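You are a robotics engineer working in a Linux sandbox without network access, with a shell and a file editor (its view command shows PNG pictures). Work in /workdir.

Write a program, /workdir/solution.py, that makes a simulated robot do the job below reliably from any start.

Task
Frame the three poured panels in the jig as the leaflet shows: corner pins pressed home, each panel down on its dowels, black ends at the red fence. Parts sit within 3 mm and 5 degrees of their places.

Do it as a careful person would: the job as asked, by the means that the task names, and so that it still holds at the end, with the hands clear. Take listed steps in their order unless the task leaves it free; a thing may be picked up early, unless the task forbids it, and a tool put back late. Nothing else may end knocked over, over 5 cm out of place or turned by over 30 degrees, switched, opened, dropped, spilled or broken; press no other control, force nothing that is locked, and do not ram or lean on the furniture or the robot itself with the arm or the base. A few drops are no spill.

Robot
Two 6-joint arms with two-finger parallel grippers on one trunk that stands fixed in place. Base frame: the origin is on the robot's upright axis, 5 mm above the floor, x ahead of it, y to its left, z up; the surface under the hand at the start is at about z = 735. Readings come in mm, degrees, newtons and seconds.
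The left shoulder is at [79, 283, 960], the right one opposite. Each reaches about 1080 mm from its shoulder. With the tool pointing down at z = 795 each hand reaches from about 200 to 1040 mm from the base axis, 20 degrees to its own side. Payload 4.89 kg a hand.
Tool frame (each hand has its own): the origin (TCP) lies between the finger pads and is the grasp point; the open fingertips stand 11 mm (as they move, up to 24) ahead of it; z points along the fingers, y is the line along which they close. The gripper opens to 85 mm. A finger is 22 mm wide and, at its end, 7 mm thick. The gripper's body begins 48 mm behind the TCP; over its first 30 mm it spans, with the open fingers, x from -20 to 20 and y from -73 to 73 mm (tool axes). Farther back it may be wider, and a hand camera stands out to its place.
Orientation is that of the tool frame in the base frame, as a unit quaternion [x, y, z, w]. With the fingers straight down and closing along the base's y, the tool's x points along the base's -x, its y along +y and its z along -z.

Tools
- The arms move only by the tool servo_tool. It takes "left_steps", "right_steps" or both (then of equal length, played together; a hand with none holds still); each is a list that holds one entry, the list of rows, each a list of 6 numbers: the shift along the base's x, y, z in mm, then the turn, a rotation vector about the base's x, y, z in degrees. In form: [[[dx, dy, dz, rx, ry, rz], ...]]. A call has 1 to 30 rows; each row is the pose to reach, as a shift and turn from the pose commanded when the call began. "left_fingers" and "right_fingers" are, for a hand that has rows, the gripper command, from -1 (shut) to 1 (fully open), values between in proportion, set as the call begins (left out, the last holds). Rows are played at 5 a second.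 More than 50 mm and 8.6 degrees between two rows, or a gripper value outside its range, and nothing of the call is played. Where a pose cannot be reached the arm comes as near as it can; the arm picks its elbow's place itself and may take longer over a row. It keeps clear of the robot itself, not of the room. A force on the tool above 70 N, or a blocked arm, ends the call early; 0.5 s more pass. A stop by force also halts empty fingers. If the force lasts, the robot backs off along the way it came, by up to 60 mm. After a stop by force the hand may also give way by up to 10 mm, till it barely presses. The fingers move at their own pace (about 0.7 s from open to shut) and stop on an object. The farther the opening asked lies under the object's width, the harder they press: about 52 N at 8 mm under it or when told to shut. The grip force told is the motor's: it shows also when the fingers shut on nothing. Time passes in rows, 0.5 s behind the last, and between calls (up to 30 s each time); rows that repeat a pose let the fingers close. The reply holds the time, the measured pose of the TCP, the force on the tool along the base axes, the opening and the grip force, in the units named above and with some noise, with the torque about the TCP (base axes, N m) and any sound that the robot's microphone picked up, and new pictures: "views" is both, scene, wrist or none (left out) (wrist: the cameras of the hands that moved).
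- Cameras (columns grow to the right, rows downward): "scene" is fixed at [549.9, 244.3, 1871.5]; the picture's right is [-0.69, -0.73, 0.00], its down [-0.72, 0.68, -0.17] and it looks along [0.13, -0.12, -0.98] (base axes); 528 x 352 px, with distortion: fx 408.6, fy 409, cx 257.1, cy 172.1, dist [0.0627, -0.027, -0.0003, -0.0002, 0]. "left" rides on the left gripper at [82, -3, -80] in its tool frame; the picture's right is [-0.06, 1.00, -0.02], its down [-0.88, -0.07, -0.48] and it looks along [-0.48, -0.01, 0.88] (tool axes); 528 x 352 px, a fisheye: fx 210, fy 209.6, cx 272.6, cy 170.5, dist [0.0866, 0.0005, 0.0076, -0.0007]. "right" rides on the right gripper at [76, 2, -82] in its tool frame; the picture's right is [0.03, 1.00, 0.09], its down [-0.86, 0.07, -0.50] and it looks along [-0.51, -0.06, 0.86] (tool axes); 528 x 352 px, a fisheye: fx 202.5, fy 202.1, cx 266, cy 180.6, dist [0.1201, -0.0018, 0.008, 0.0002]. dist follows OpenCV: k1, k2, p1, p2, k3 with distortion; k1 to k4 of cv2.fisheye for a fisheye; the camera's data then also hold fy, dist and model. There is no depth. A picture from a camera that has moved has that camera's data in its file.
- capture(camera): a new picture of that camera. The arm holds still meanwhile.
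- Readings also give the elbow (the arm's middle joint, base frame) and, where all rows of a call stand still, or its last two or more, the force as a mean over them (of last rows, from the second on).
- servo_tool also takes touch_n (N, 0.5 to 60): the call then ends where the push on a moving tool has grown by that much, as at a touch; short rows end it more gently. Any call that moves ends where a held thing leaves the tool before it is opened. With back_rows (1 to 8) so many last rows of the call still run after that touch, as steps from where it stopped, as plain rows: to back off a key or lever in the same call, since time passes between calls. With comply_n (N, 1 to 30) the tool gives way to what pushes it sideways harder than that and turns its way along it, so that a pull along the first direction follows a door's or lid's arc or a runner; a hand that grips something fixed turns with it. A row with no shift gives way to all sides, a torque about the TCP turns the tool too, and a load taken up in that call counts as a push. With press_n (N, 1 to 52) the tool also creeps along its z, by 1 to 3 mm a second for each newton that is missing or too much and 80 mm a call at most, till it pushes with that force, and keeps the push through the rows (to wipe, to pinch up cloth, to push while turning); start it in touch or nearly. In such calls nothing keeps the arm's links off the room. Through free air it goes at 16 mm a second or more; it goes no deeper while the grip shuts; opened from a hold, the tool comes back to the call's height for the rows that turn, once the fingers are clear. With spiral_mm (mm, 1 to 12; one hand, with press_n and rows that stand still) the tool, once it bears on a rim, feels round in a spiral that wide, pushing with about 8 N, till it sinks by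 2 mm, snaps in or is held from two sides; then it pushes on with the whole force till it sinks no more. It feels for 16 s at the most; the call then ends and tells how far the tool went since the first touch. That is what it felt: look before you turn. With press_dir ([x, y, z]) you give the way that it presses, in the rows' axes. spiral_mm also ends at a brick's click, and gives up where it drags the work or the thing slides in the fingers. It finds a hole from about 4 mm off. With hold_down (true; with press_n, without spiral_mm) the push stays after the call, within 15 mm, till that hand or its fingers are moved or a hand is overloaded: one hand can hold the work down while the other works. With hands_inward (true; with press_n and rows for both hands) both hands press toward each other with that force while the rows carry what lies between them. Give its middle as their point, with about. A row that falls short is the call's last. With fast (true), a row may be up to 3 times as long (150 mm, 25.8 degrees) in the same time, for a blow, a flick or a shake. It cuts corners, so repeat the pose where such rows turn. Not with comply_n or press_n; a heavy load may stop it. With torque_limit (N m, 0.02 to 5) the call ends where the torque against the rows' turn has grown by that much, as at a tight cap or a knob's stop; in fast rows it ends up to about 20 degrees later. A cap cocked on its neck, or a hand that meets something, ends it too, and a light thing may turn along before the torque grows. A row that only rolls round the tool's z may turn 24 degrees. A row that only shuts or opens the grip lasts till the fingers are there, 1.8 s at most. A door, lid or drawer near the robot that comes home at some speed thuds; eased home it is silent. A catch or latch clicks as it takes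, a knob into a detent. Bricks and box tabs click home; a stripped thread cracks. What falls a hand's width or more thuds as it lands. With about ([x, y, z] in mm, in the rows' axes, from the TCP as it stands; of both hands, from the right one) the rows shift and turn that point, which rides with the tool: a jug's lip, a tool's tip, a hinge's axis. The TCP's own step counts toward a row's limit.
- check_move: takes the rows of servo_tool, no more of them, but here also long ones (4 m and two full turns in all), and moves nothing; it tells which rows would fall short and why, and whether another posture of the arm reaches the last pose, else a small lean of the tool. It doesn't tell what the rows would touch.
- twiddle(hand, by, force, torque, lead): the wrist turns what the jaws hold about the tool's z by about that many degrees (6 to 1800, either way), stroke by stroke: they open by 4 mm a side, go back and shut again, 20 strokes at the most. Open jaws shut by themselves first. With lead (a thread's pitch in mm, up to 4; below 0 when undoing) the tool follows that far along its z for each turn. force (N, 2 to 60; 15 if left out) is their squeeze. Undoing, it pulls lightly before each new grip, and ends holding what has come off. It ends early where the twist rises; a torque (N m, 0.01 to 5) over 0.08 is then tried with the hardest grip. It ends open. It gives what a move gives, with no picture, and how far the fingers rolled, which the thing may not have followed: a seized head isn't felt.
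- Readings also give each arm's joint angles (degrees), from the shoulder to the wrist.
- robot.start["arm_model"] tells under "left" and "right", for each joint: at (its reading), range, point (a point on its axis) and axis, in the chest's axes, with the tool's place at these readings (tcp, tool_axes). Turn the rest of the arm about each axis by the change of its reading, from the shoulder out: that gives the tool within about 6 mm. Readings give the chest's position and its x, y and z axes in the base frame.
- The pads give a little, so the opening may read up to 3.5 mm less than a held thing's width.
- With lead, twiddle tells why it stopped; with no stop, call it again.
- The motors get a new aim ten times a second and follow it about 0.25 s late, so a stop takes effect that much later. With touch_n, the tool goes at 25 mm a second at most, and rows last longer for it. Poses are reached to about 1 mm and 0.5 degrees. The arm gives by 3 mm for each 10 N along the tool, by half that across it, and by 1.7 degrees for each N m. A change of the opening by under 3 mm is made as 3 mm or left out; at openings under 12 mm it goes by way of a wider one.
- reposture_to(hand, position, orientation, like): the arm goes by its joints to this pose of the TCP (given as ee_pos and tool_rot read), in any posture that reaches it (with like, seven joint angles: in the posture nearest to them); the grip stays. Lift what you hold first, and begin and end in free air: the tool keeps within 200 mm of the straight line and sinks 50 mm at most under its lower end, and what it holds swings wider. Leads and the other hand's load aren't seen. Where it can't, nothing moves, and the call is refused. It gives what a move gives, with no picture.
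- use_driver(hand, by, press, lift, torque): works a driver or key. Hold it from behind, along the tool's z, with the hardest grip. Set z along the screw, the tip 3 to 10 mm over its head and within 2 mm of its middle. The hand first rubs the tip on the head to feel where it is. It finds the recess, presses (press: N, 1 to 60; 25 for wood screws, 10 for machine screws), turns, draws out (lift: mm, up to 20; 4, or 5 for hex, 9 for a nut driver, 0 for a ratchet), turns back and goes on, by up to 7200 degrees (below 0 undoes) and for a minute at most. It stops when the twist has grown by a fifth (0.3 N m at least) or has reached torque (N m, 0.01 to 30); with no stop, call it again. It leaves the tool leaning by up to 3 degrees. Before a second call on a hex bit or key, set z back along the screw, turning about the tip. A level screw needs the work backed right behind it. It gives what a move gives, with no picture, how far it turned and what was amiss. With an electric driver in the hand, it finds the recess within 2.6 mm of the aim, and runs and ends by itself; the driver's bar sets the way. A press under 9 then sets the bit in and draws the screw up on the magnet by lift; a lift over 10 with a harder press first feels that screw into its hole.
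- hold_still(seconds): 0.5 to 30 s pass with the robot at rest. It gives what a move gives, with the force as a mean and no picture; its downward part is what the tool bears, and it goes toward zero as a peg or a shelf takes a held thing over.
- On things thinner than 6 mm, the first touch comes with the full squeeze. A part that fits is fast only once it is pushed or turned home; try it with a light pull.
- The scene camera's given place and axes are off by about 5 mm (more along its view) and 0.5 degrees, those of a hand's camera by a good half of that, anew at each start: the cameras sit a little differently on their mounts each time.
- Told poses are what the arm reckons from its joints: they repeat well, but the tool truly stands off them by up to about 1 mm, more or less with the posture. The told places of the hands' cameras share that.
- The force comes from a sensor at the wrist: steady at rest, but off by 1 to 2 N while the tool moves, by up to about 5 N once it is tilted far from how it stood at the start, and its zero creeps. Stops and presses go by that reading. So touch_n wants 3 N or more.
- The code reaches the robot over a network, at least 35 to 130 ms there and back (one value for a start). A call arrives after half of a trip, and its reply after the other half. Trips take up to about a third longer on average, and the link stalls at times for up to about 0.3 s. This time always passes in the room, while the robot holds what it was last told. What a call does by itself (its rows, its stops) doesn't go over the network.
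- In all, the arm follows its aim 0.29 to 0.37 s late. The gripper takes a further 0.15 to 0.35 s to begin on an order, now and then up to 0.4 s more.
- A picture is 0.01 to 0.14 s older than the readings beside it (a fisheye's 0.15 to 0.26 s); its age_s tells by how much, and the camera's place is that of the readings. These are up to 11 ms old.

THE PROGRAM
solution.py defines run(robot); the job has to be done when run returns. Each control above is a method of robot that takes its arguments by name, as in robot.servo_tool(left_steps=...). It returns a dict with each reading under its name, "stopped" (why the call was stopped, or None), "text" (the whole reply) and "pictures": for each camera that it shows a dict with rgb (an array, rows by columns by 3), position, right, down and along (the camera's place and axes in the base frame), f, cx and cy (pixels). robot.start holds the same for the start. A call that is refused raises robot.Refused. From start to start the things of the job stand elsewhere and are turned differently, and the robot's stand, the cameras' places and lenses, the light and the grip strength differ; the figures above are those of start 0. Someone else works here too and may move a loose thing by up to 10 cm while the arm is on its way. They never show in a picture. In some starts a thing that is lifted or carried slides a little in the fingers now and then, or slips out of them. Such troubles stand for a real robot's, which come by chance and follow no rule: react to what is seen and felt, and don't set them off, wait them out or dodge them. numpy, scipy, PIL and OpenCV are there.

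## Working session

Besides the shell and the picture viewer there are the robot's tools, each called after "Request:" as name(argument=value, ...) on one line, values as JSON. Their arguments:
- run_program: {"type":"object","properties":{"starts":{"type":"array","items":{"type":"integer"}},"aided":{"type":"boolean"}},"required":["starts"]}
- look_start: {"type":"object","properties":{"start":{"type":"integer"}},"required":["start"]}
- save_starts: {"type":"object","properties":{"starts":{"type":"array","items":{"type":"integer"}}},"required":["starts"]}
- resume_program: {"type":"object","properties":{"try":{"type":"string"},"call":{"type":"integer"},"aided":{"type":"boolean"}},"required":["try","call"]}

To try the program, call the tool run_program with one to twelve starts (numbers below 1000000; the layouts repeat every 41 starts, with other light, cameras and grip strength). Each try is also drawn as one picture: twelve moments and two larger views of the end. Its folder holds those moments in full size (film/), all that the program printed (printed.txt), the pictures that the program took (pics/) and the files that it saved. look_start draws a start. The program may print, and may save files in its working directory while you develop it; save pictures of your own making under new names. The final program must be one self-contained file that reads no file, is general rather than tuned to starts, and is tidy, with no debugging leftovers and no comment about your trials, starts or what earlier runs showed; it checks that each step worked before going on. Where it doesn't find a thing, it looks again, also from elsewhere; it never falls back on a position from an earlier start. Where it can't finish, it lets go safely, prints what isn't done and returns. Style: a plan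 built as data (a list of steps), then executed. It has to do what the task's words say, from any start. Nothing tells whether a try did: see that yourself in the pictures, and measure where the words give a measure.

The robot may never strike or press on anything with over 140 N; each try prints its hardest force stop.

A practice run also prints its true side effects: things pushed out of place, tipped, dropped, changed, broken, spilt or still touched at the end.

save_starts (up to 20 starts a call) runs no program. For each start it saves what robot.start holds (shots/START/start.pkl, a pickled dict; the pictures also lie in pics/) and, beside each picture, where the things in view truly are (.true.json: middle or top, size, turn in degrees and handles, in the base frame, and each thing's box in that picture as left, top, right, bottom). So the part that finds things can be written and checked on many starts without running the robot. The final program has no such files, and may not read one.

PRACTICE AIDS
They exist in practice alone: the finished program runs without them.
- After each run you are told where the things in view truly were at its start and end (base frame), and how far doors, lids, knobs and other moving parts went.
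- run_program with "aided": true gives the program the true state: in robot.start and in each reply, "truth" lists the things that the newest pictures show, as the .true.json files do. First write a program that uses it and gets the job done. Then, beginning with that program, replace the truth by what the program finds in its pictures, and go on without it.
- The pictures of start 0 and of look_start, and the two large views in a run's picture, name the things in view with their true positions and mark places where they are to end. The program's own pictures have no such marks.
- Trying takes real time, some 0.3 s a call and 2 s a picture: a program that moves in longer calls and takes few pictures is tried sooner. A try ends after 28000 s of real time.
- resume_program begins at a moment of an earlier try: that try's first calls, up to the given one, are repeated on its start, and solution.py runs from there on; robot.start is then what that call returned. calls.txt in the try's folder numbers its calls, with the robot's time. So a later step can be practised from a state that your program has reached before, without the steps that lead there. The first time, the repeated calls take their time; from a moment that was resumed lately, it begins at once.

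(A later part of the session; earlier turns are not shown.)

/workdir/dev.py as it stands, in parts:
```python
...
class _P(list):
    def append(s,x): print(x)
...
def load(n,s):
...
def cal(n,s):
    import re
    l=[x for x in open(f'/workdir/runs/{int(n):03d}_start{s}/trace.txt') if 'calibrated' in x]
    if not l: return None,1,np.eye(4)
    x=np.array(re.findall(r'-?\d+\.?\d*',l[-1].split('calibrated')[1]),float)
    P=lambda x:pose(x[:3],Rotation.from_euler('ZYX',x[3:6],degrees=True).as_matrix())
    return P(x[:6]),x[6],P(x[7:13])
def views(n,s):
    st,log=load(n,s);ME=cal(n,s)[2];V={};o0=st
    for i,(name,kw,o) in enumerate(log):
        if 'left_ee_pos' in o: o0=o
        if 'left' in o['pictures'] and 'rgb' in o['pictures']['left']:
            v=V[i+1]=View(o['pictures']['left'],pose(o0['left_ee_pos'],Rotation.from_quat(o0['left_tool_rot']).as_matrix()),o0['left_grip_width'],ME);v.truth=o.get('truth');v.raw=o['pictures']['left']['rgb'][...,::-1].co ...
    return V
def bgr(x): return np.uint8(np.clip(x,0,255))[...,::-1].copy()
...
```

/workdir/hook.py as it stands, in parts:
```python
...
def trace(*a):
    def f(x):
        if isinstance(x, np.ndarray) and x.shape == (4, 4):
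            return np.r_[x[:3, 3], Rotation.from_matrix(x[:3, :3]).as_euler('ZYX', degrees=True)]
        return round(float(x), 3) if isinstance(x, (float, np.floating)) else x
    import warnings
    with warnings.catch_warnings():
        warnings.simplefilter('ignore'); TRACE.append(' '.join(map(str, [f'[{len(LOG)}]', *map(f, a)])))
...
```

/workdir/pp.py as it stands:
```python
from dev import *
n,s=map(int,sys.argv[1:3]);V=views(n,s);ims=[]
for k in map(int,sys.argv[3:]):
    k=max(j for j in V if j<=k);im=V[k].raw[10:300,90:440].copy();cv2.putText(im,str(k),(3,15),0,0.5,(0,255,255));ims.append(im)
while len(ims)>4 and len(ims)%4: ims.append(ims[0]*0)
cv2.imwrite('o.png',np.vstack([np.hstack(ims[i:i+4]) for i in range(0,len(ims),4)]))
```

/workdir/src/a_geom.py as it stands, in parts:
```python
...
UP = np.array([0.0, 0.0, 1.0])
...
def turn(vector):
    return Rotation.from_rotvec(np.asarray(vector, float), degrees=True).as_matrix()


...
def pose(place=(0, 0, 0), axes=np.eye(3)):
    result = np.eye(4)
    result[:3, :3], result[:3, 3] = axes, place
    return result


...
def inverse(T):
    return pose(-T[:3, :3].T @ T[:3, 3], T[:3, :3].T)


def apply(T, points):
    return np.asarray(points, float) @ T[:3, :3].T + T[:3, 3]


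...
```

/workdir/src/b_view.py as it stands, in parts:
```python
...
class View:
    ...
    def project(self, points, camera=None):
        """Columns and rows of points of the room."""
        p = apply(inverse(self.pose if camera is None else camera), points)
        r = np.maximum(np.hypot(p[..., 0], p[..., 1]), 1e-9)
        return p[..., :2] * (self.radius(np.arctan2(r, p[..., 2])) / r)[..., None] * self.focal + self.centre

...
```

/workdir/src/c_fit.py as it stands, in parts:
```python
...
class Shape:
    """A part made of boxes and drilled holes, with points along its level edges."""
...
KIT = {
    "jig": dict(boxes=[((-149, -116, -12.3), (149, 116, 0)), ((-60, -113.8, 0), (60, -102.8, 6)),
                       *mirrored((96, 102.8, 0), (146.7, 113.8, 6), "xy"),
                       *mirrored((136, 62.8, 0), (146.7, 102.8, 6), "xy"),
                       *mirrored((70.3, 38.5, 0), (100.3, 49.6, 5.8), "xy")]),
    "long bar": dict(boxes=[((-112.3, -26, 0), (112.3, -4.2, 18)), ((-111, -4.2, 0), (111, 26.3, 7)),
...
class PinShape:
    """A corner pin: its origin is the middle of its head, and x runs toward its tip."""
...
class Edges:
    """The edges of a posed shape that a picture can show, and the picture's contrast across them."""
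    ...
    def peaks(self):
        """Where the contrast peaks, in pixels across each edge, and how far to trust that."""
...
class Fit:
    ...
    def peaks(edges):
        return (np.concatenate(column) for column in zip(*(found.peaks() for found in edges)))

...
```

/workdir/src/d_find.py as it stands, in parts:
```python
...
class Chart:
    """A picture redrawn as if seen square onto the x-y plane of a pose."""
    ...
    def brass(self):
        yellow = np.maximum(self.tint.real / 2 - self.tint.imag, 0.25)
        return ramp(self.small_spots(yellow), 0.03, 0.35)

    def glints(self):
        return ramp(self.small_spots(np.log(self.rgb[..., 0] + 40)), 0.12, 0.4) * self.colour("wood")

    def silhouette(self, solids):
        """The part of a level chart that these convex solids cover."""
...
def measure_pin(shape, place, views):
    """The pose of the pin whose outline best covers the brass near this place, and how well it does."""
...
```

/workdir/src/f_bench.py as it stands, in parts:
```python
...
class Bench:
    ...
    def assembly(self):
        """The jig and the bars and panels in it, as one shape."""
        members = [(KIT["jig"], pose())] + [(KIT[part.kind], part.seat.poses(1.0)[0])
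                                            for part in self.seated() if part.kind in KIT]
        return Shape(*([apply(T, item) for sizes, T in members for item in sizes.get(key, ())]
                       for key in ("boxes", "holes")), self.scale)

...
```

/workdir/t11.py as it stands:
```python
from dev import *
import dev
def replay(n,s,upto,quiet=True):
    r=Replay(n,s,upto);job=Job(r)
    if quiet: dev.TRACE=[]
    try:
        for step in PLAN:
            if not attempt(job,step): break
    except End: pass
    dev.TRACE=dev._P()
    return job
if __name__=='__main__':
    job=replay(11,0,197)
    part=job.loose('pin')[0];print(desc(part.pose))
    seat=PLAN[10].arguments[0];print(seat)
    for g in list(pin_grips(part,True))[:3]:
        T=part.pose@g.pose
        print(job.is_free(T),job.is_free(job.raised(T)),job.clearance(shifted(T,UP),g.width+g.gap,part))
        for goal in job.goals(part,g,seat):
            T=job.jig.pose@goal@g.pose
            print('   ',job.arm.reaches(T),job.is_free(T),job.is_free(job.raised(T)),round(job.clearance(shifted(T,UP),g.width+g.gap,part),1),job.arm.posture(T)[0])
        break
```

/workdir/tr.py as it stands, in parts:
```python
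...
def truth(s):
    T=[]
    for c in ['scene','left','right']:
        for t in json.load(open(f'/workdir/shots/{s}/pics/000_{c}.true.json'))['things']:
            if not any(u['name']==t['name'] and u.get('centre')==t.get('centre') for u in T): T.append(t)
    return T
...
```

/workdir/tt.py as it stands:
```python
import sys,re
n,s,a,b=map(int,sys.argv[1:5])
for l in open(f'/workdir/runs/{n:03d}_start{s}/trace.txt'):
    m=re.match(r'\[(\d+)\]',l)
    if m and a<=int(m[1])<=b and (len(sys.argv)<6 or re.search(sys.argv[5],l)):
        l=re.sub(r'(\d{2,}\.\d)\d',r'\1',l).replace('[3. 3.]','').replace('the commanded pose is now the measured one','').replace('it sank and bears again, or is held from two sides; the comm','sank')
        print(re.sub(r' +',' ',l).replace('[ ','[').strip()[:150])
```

View /workdir/o.png

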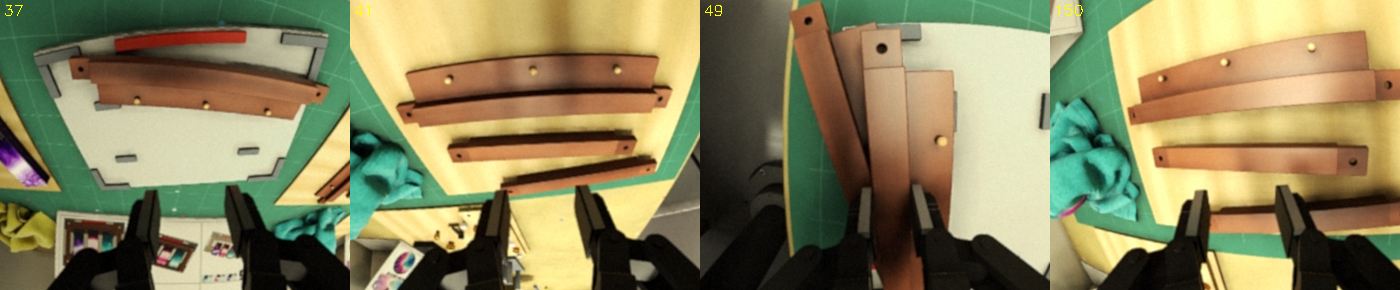

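```bash
cd /workdir && cat > cc.py <<'E'
import pickle,sys,numpy as np
np.set_printoptions(precision=1,suppress=True,linewidth=200)
n,s,a,b=map(int,sys.argv[1:5]);st,log=pickle.load(open(f'/workdir/runs/{n:03d}_start{s}/log.pkl','rb'))
for i in range(a,b+1):
    nm,kw,o=log[i-1];rows=kw.get('left_steps',[[]])[0]
    print(i,nm[:5],len(rows),np.array(rows[-1]) if rows else '',{k:(round(v,2) if isinstance(v,float) else v) for k,v in kw.items() if k not in('left_steps','camera','press_dir')},o.get('clock'),o.get('left_ee_pos'),'F',o.get('left_force'),'M',o.get('left_wrist_torque'),o.get('left_grip_width'),o.get('heard') or '',(o.get('stopped') or '')[:70],o.get('left_joint angles') if len(sys.argv)>5 else '')
E
python3 cc.py 12 0 78 82 j; python3 tt.py 12 9 100 231 | grep -v "jig\|board"
```

```text
78 servo 30 [-262.1 -127.8   47.1  -10.6    3.1  149.7] {} 208.6 [721.0, 182.1, 821.9] F [0.2, 0.5, -1.0] M [-0.04, 0.05, -0.01] 21.1   [11.1, 38.8, 0.0, 88.2, 130.7, 96.7, -61.8]
79 servo 9 [-56.2 -27.4 -27.5   6.5   6.1 -44.2] {} 211.2 [666.6, 153.9, 804.6] F [-0.4, 0.7, 22.0] M [-0.11, 0.31, 0.04] 21.4   [15.6, 36.8, 0.0, 95.1, 134.1, 99.7, -102.4]
80 servo 30 [ 270.   133.2   17.3    8.1    3.5 -142.3] {} 218.0 [934.8, 288.3, 811.2] F [-0.4, -0.5, -0.6] M [0.03, -0.07, 0.0] 21.1   [-1.8, 61.1, 0.0, 47.7, 115.5, 84.2, 97.9]
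81 servo 9 [ 48.4  21.8 -22.4  -6.6   4.4  36.6] {} 220.6 [983.2, 310.1, 789.1] F [0.1, 0.3, -0.2] M [-0.04, 0.01, 0.01] 21.1   [-3.7, 72.0, 0.0, 29.0, 107.2, 81.5, 133.2]
82 servo 10 [  0.    0.  -18.1   0.1  -0.    0.1] {'touch_n': 3.5} 222.8 [982.6, 310.4, 779.5] F [0.0, 0.3, -0.7] M [-0.06, -0.02, -0.02] 21.1  stopped in row 8 (left hand): the force on the tool changed by as much [-3.6, 72.7, 0.0, 29.0, 107.6, 82.0, 133.5]
[101] touched -2.746
[103] gripped 26.5 27.11
[104] SETBACK stopped in row 18 (left hand): the held thing left the tool;
[106] STEP seat the near left pin
[110] examined pin [594.0 473.7 760.6 -140. 14. 0. ] 0.684
[110] settled [593.9 473.6 759.9 -139.2 -0.1 -0. ] [0.97, 0.8]
[110] pick pin [-17.0 -0. 17.1 -0. -55.9 -180. ] 0 True
[112] touched -1.655
[114] gripped 13.6 13.88
[116] in hand [0.01 -0.3 -1.42 -0.34 -0. 0.02] 0.812 32
[118] lowered 12.58 [-7.03 -0.28 -10.3 -0.21 0.14 0.11]
[119] press 10 {} [522.4 599.3 803.3] 4.9 None
[120] spiralled 9.548
[124] pin proud 9.538
[125] press 15 {} [520.1 616.5 810.8] 15.6 None
[126] press 28 {} [520.2 616.6 806.3] 23.2 None
[127] press 40 {} [520.2 616.6 804.2] 38.6 snap
[127] pin pressed -0.562
[128] STEP seat the far left pin
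[132] examined pin [481.1 228.5 753.9 -105. 6. 0. ] 0.767
[132] pick pin [1. -0. 18.6 0. 0. 180. ] 100 False
[134] touched -1.746
[136] gripped 13.6 13.88
[143] examined pin [597.5 466.8 758.4 -130. -10. 0. ] 0.715
[143] settled [597.4 467.7 759.9 -126.8 -0.24 -0.01] [0.92, 0.54]
[143] pick pin [-17.0 -0. 17.1 -0.01 -55.7 -179.9] 0 True
[145] touched -1.882
[147] gripped 13.6 13.88
[149] in hand [0.2 -0.33 -0.85 -0.4 -0. 0.29] 0.853 34
[151] lowered 12.66 [-7. -0.23 -10.5 -0.38 -0.11 0.14]
[152] press 10 {} [706.6 579.8 805. ] 9.5 None
[153] spiralled 11.56
[154] press 10 {'spiral_mm': 3} [707.3 577.2 804.6] 0.5 None sank
[155] spiralled 11.06
[158] in hand [0.03 -0.11 -0.15 -0.48 -0. 0.32] 0.879 33
[160] lowered 12.62 [-6.96 -0.57 -10.4 0.01 0.15 0.02]
[161] press 10 {} [706.8 577.6 804.7] 9.2 None
[162] spiralled 11.12
[163] press 10 {'spiral_mm': 3} [703.6 573.2 804.5] 8.0 None
[164] spiralled 10.82
[165] SETBACK the pin does not go into its seat
[169] STEP seat the far left pin
[173] examined pin [597.2 466.8 757.9 -135. -20. 0. ] 0.689
[173] settled [596.5 468.1 760.0 -127.8 -0.56 -0.04] [0.9, 0.55]
[173] pick pin [-16.9 -0.01 17.2 -0.05 -55.4 -179.9] 0 True
[175] touched -1.881
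[177] gripped 13.6 13.88
[178] SETBACK stopped in row 5 (left hand): the held thing left the tool;
[180] STEP seat the far left pin
[184] examined pin [618.1 480.8 791.1 0. 90. 0. ] 0.274
[188] examined pin [437.4 150.1 754.6 90. 4. 0. ] 0.769
[188] pick pin [8.3 -8. 18.6 90. 0. 180. ] 118 False
[190] touched -2.546
[192] gripped 25.6 25.58
[199] examined pin [606.1 480.8 759.9 0. 90. 0. ] 0.792
[199] pick pin [-20.9 0. 0. -90. 75. -90. ] 0 True
[202] gripped 13.6 13.88
[204] in hand [1.17 0.03 0.21 -0.56 0. 0.19] 0.305 25
[206] lowered 2.386 [-0.22 -0.08 -2.39 -0.08 0.24 -0.05]
[210] pin proud 16.73
[211] press 15 {} [711.4 589.6 821.1] 14.7 None
[212] press 28 {} [711.5 589.8 820.7] 27.2 None
[213] press 40 {} [712.2 589.7 820.6] 41.7 None
[214] press 52 {} [712.8 589.9 820.5] 51.5 None
[214] pin pressed 15.63
[215] SETBACK the pin does not go home
[216] STEP seat the far left pin
[220] examined pin [711.0 589.3 778.2 0. -90. 0. ] 0.865
[220] SETBACK there is no room to take the pin
[221] STEP seat the far left pin
[225] examined pin [710.5 589.3 778.2 0. -90. 0. ] 0.871
[225] SETBACK there is no room to take the pin
[226] STEP seat the far left pin
[230] examined pin [711.0 589.3 779.0 0. -90. 0. ] 0.865
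[230] SETBACK there is no room to take the pin
[231] real 449.98 cpu 48.17
```

```bash
cd /workdir && python3 tt.py 12 2 250 350 "panel|touched|lowered|spiralled|in hand|inspected" | grep -v "STEP\|pick"; echo; python3 tt.py 12 6 60 85 "short|gripped|touched"; python3 tt.py 12 6 240 350 "SETB|exam|lowered|spiralled|in hand|inspected|jig" | tail -48; python3 pp.py 12 9 184 197 199 204
```

```text
[251] spiralled 5.176
[263] examined panel teal [443.3 90.1 752.8 1.42 -0.15 -0.27] 0.889 [0.05 1.04]
[268] in hand [0.2 -0.2 -0.01 0.03 0. 0.02] 0.621 36
[270] lowered -0.175 [-0.19 -0.21 0.14 -0.05 0.03 -0.08]
[277] examined panel teal [486.7 523.5 764.8 -3.69 -0.17 1.53] 0.311 [0.05 1.04]
[281] found panel teal [492.7 520.0 772.6 -3.68 0.32 11.3] 0.787 [0.1 1.14]
[285] examined panel teal [493.1 520.4 771.2 -3.68 -0.21 12.6] 0.717 [0.07 1.14]
[290] in hand [0.55 -0.22 -0.06 0. 0. -0.01] 0.669 36
[292] lowered -0.028 [-0.65 0.18 -0.09 0.05 -0.24 0.36]
[297] inspected [0.66 0.31 -0.47 0.66 0.69 -0.58] [0.8, 0.78, 0.8, 0.32]
[301] examined panel pink [476.4 169.0 752.7 -20.7 -0.02 -0.25] 0.91 [0.06 1.48]
[303] touched 9.744
[303] SETBACK the fingers met something beside the panel
[308] examined panel pink [477.7 174.0 749.9 -22.1 0.12 -1.18] 0.089 [0.06 1.48]
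[312] found panel pink [420.5 146.5 753.1 -22.0 0.28 0.54] 0.9 [0.03 1.37]
[316] examined panel pink [420.4 146.2 752.6 -21.9 0.02 -0.34] 0.872 [0.03 1.37]
[321] in hand [-0.11 0.27 -0.03 -0.03 -0. -0.03] 0.662 36
[323] lowered -0.113 [-0.5 0.17 0.03 0.17 0.09 0.02]
[328] inspected [0.42 -0.35 -0.3 0.42 0.25 -0.56] [0.83, 0.83, 0.83, 0.44]
[332] examined panel purple [484.6 236.1 752.9 -18.0 -0. -0.43] 0.906 [0.09 1.26]
[337] in hand [-0.27 0.08 -0.04 0. -0. -0.01] 0.57 38
[339] lowered 6.238 [1.01 -0.33 -6.16 0.19 -0. -0.1 ]
[341] spiralled 0.338
[346] inspected [-0.69 0.23 -0.34 -0.69 0.36 -0.04] [0.8, 0.79, 0.8, 0.43]

[61] examined short bar [369.1 851.7 746.1 17.1 0.13 -0.69] 0.957
[61] pick short bar [-10.5 0. 32.5 180. -10. 180. ] 1.0 True
[64] gripped 0.0 20.38
[64] SETBACK the short bar is not square between the fingers
[66] STEP seat the left short bar
[70] examined short bar [369.1 851.9 746.1 17.2 -0.03 -0.69] 0.0
[74] examined short bar [321.0 935.2 740.0 5.39 0.24 -0.2 ] 0.883
[74] pick short bar [-10.5 0. 32.5 180. -10. 180. ] 1.0 True
[77] gripped 20.5 20.38
[242] jig [2.28 3.44 0. 0.09 -0. 0. ] 0.612 376
[242] in hand [-0.6 -0.13 -0.07 0.04 0. -0.02] 0.997 33
[244] lowered 0.485 [0.08 -0.53 -0.48 -0.07 -0.22 -0.05]
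[249] jig [-0.82 0.23 0. 0. 0. -0. ] 0.804 1011
[249] inspected [0.11 -0.3 0.1 0.11 -0.3 0.49] [0.8, 0.8, 0.8, 0.4]
[254] examined panel teal [475.5 181.3 746.1 -14.1 -0.02 -0.72] 0.913 [0.05 1.14]
[259] jig [-0.19 0.36 0. 0.09 -0. -0. ] 0.628 492
[259] in hand [0.92 -1.01 0.31 -0.06 0. -0.05] 0.545 33
[261] lowered 10.83 [1.5 -0.42 -10.8 -0.24 0.07 -0.02]
[263] spiralled 4.393
[265] spiralled 4.693
[268] jig [0.24 0.46 0. -0.15 -0. -0. ] 0.507 488
[268] in hand [-0.38 0.23 0.01 -0.02 -0. -0.02] 0.606 33
[270] lowered 11.05 [1.73 -0.43 -10.9 -0.15 -0.05 0.11]
[272] spiralled 4.175
[274] spiralled 4.275
[275] SETBACK the panel does not go into its seat
[283] examined panel teal [475.6 181.7 746.2 -13.8 0.19 -0.66] 0.912 [0.05 1.14]
[288] jig [1.62 0.17 0. -0.24 -0. -0. ] 0.709 490
[288] in hand [1.11 -1.12 0.32 -0.06 0. -0.04] 0.545 33
[290] lowered 12.03 [1.95 0.08 -11.9 0.05 0.43 -0.03]
[292] spiralled 12.73
[294] spiralled 4.693
[297] jig [-1.14 0.17 0. 0.01 -0. -0. ] 0.59 488
[297] in hand [0.11 -0.13 0.03 -0.01 0. -0. ] 0.554 33
[299] lowered 12.21 [1.89 0.1 -12.1 0.04 0.21 0.1 ]
[301] spiralled 12.91
[303] spiralled 4.881
[304] SETBACK the panel does not go into its seat
[312] examined panel teal [475.5 181.3 746.0 -13.7 0.15 -0.75] 0.901 [0.04 1.14]
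[317] jig [-0.14 -0.1 0. -0.07 -0. -0. ] 0.57 490
[317] in hand [0.87 0.09 0.03 -0.01 -0. -0.02] 0.758 33
[319] lowered 0.441 [-0.01 -0.28 -0.45 -0.03 0.01 0.33]
[324] jig [0.24 -0.63 0.01 -0.1 -0. -0. ] 0.797 1235
[324] inspected [-0.72 -0.44 0.48 -0.72 -0.1 -0.09] [0.81, 0.81, 0.81, 0.44]
[328] examined panel pink [511.0 248.8 746.5 -10.4 0.2 -0.35] 0.948 [0.04 1.21]
[333] jig [-0.89 0.3 0. 0.15 0. 0. ] 0.541 461
[333] in hand [0.6 0.05 0.07 -0.12 -0. -0.1 ] 0.667 33
[335] lowered 6.618 [1.19 -0.8 -6.51 0.05 -0.23 -0.25]
[337] spiralled 0.518
[342] jig [1.97 0.2 0. -0.11 -0. 0. ] 0.667 1182
[342] inspected [-0.63 0.79 -0. -0.63 0.88 0.1 ] [0.91, 0.91, 0.91, 0.4]
```

View /workdir/o.png

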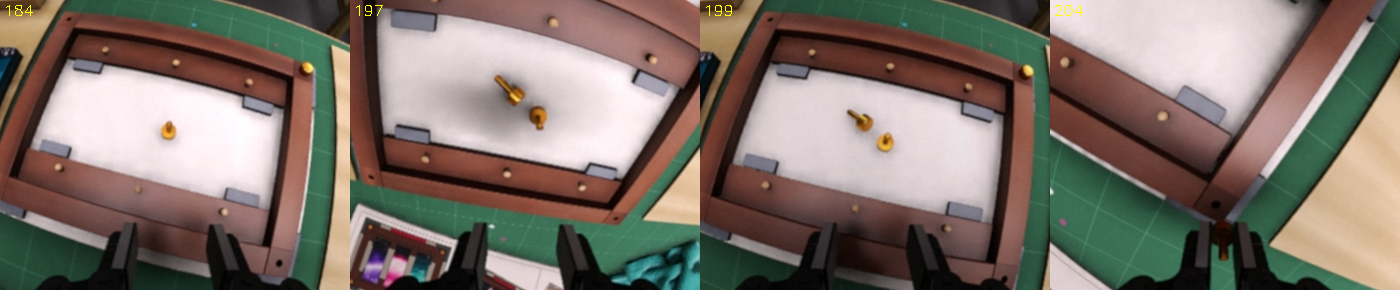

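```bash
cd /workdir && python3 cc.py 12 2 270 273; python3 cc.py 12 6 261 265; cat > t12.py <<'E'
from t11 import *
ims=[]
for k in (259,317):
    job=replay(12,6,k);v=views(12,6)[k];p=job.held
    im=cv2.resize(v.raw,None,fx=3,fy=3,interpolation=cv2.INTER_CUBIC)
    for shape,T,col in ((p.shape,p.pose,(0,255,0)),(job.assembly(),job.jig.pose,(0,255,255))):
        e=Edges(v,v.pose,shape,T,2,[p] if shape is not p.shape else [])
        for a in e.at: cv2.circle(im,tuple(np.int32(a*3+1)),1,col,-1)
    ims.append(im[200:850,480:1150])
cv2.imwrite('o.png',np.hstack(ims))
E
python3 t12.py | grep -v Setb
```

```text
270 servo 11 [ -0.2  -0.  -15.7   0.   -0.   -0. ] {'touch_n': 3.5} 602.1 [497.3, 530.5, 794.1] F [0.5, 0.4, -0.4] M [-0.03, 0.07, 0.01] 48.8  stopped in row 11 (left hand): the force on the tool changed by as muc 
271 servo 1 [0. 0. 0. 0. 0. 0.] {'left_fingers': 0.34} 603.4 [497.3, 530.5, 794.1] F [0.4, 0.4, -0.5] M [-0.05, 0.06, 0.02] 56.8   
272 servo 18 [ -0.9  26.6  75.3  21.5 -23.8  87.9] {'left_fingers': -0.06} 604.7 [496.5, 533.3, 838.9] F [0.8, -0.4, -0.4] M [0.05, 0.12, -0.02] 40.0  stopped in row 4 (left hand): the held thing left the tool; the comman 
273 servo 1 [ 0.  0.  0. -0. -0. -0.] {} 605.6 [496.7, 533.3, 838.8] F [1.0, -0.3, -0.3] M [0.03, 0.15, -0.02] 40.0   
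261 servo 11 [ -0.    0.1 -15.1  -0.   -0.   -0. ] {'touch_n': 3.5} 573.7 [429.1, 500.9, 797.4] F [0.4, -0.3, -0.4] M [-0.02, -0.05, 0.04] 45.9  stopped in row 3 (left hand): the force on the tool changed by as much 
262 servo 4 [0. 0. 0. 0. 0. 0.] {'press_n': 10} 575.1 [429.0, 501.0, 790.8] F [-1.2, -1.3, 5.1] M [0.06, 0.05, -0.01] 45.9   
263 servo 1 [ 0.   0.   2.4  0.  -0.   0. ] {} 576.0 [429.0, 501.0, 790.9] F [1.3, -3.3, 0.4] M [-0.09, 0.02, 0.03] 45.9   
264 servo 4 [0. 0. 0. 0. 0. 0.] {'press_n': 10, 'spiral_mm': 3} 593.3 [431.6, 499.4, 790.9] F [1.5, 5.3, 4.1] M [0.0, -0.09, -0.06] 45.9   
265 servo 1 [ 0.   0.   1.9  0.  -0.   0. ] {} 594.2 [430.9, 499.1, 791.2] F [0.7, 4.1, -1.0] M [0.12, -0.06, -0.05] 45.9   
```

View /workdir/o.png

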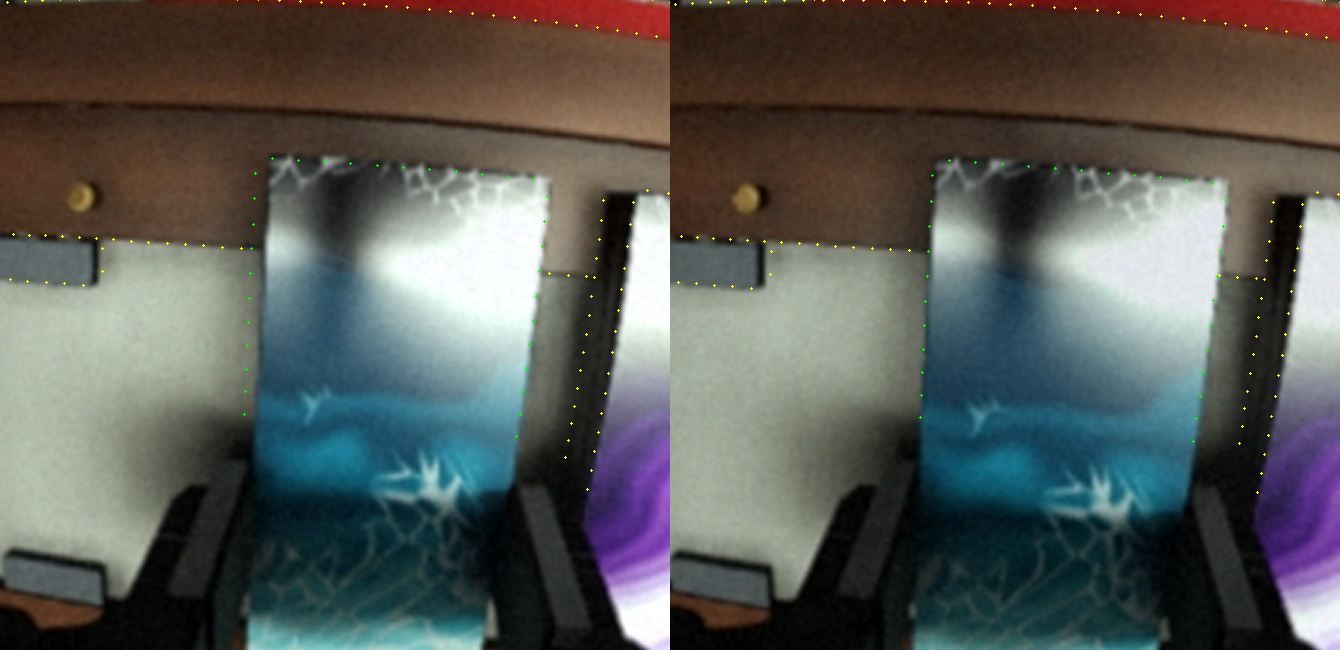

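```bash
cd /workdir && cat > t12.py <<'E'
from t11 import *
st,log=load(12,6)
for k in (259,261,262,264,265,268,319):
    o=log[k-1][2];print(k,[(t['centre'],t['yaw'],t['tilt'],t['foot_top_z'],t['size']) for t in o.get('truth') or [] if 'teal p' in t['name'] or 'jig' in t['name']])
# edge residuals (mm, outward) by kind of edge, from close views of loose and seated blocks
import re,collections
R=collections.defaultdict(list)
for n,s in ((12,2),(12,6),(12,9),(11,0),(11,1)):
    V=views(n,s);J,sc,_=cal(n,s)
    print(s,sc,[t['size'][0]/298 for t in tr.truth(s) if 'jig' in t['name']])
    for l in open(f'runs/{n:03d}_start{s}/trace.txt'):
        m=re.match(r'\[(\d+)\] examined (long bar|short bar|panel)',l)
        if not m: continue
        x=np.array(re.findall(r'-?\d+\.?\d*',l),float);k=int(x[0])
        if x[7]<0.7: continue
        S=Shape(**KIT[m[2]],scale=sc);T=pose(x[1:4],Rotation.from_euler('ZYX',x[4:7],degrees=True).as_matrix())
        for v in (V[k-2],V[k]):
            e=Edges(v,v.pose,S,T,2.5,[]);off,w=e.peaks()
            for p,a,o,ww in zip(e.points,e.across,off,w):
                i=np.argmin(abs(S.points-p).sum(1));out=S.outward[i]
                g=(v.project(apply(T,p+out))-v.project(apply(T,p)))@a
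                if ww>0.8: R[m[2],int(S.kind[i]),'xy'[int(abs(out[1])>0.5)],bool((apply(inverse(T),v.eye)-p)@out>0)].append(o/g)
for k in sorted(R): print(k,len(R[k]),np.percentile(R[k],[25,50,75]))
E
python3 t12.py
```

```text
259 [([427.0, 500.0, 749.0], -83.0, 0, [741.0, 757.0], [276.0, 215.0, 17.0]), ([427.0, 500.0, 776.0], -83.0, 0, [767.0, 785.0], [46.0, 130.0, 17.0])]
261 [([427.0, 500.0, 749.0], -83.0, 0, [741.0, 757.0], [276.0, 215.0, 17.0]), ([426.0, 501.0, 773.0], -83.0, 0, [765.0, 782.0], [46.0, 130.0, 17.0])]
262 [([427.0, 500.0, 749.0], -83.0, 0, [741.0, 757.0], [276.0, 215.0, 17.0]), ([426.0, 501.0, 767.0], -83.0, 0, [758.0, 775.0], [46.0, 130.0, 17.0])]
264 [([428.0, 500.0, 749.0], -83.0, 0, [741.0, 757.0], [276.0, 215.0, 17.0]), ([429.0, 499.0, 767.0], -83.0, 0, [758.0, 775.0], [46.0, 130.0, 17.0])]
265 [([428.0, 500.0, 749.0], -83.0, 0, [741.0, 757.0], [276.0, 215.0, 17.0]), ([428.0, 499.0, 767.0], -83.0, 0, [758.0, 775.0], [46.0, 130.0, 17.0])]
268 [([428.0, 500.0, 749.0], -83.0, 0, [741.0, 757.0], [276.0, 215.0, 17.0]), ([426.0, 501.0, 776.0], -83.0, 0, [768.0, 784.0], [46.0, 130.0, 17.0])]
319 [([429.0, 499.0, 749.0], -83.0, 0, [741.0, 757.0], [276.0, 215.0, 17.0]), ([427.0, 499.0, 767.0], -83.0, 1, [758.0, 775.0], [46.0, 130.0, 17.0])]
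2 0.98 [0.9798657718120806]
6 0.926 [0.9261744966442953]
9 1.064 [1.063758389261745]
0 0.967 [0.9697986577181208]
1 0.99 [0.9899328859060402]
('long bar', 0, 'x', False) 568 [0.04 0.27 0.53]
('long bar', 0, 'y', False) 1609 [-0.4  -0.2  -0.02]
('long bar', 0, 'y', True) 932 [-0.29 -0.17 -0.06]
('long bar', 1, 'y', True) 1067 [-0.07  0.03  0.19]
('long bar', 2, 'x', False) 79 [0.   0.16 0.39]
('long bar', 2, 'x', True) 74 [-0.42 -0.24  0.03]
('long bar', 2, 'y', False) 167 [-0.22 -0.04  0.18]
('long bar', 2, 'y', True) 147 [-0.27 -0.12  0.06]
('panel', 0, 'x', False) 396 [-0.19  0.09  0.25]
('panel', 0, 'y', False) 615 [-0.17 -0.01  0.14]
('panel', 0, 'y', True) 534 [-0.25 -0.12 -0.  ]
('panel', 1, 'y', True) 603 [0.07 0.17 0.32]
('short bar', 0, 'x', False) 220 [-0.09  0.08  0.26]
('short bar', 0, 'y', False) 1132 [-0.17 -0.02  0.14]
('short bar', 0, 'y', True) 751 [-0.29 -0.17 -0.06]
('short bar', 1, 'y', True) 798 [0.08 0.23 0.37]
('short bar', 2, 'x', False) 88 [-0.08  0.16  0.31]
('short bar', 2, 'x', True) 88 [-0.37 -0.12  0.13]
('short bar', 2, 'y', False) 185 [-0.2  -0.03  0.18]
('short bar', 2, 'y', True) 167 [-0.22 -0.    0.18]
```

```bash
cd /workdir && cat > t12.py <<'E'
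from t11 import *
V=views(12,9);P=PinShape(1.064);ims=[]
for ks,place in (((182,184),(606,481,760)),((197,199),(606,481,760)),((218,220),(711,589,780))):
    vs=[V[k] for k in ks];place=np.array(place,float)
    T,q=measure_pin(P,place,vs);print(T[:3,3],T[:3,0],q)
    for v in vs:
        c=Chart(v,pose(place),50,0.8);m=np.maximum(c.brass(),c.glints())
        s=c.silhouette(apply(pose(place-2*UP,turn([0,-90,0])),P.solids))
        ims.append(np.vstack([bgr(c.rgb),np.uint8(np.dstack([m,m,s])*255)]))
cv2.imwrite('o.png',cv2.resize(np.hstack(ims),None,fx=1.6,fy=1.6))
E
python3 t12.py; cat t10.py | head -30
```

```text
[605.5 480.5 758.5] [ 0.  0. -1.] 0.7965846
[606.   480.5  759.25] [ 0.  0. -1.] 0.79099214
[711. 590. 780.] [ 0.  0. -1.] 0.8717083
from dev import *
D=[]
for s in(2,13,20,29,21,36):
    V=views(10,s);k=list(V);J,sc,ME=cal(10,s);z=J[2,3]-12*sc
    for i in(-8,-6,-4,-2):
        vs=[V[k[i]],V[k[i+1]]]
        tg=apply(vs[1].tool,(80,0,-80)+160*turn([0,-7,0])[:,2])
        P=[t for t in vs[1].truth if 'corner' in t['name'] and np.linalg.norm((t['centre']-tg)[:2])<45]
        if P: D.append((s,sc,z,vs,min(P,key=lambda t:np.linalg.norm(t['centre']-tg))))
if __name__=='__main__':
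  ims=[[],[],[]]
  for s,sc,z,vs,t in D:
    for v in vs:
        c=Chart(v,pose(t['centre']),60,.8);sl=np.s_[50:101,50:101]
        y=cv2.GaussianBlur(np.float32(c.tint.real/2-c.tint.imag),(0,0),.7)
        ims[0].append(bgr(c.rgb[sl]*1.3));ims[1].append(cv2.applyColorMap(np.uint8(255*ramp(y[sl],-.5,2)),cv2.COLORMAP_JET));ims[2].append(bgr(255*np.dstack([c.brass()[sl]]*3)))
  mont(sum([r[i:i+18] for i in(0,18) for r in ims],[]),'v/m.png',18,1.9)
```

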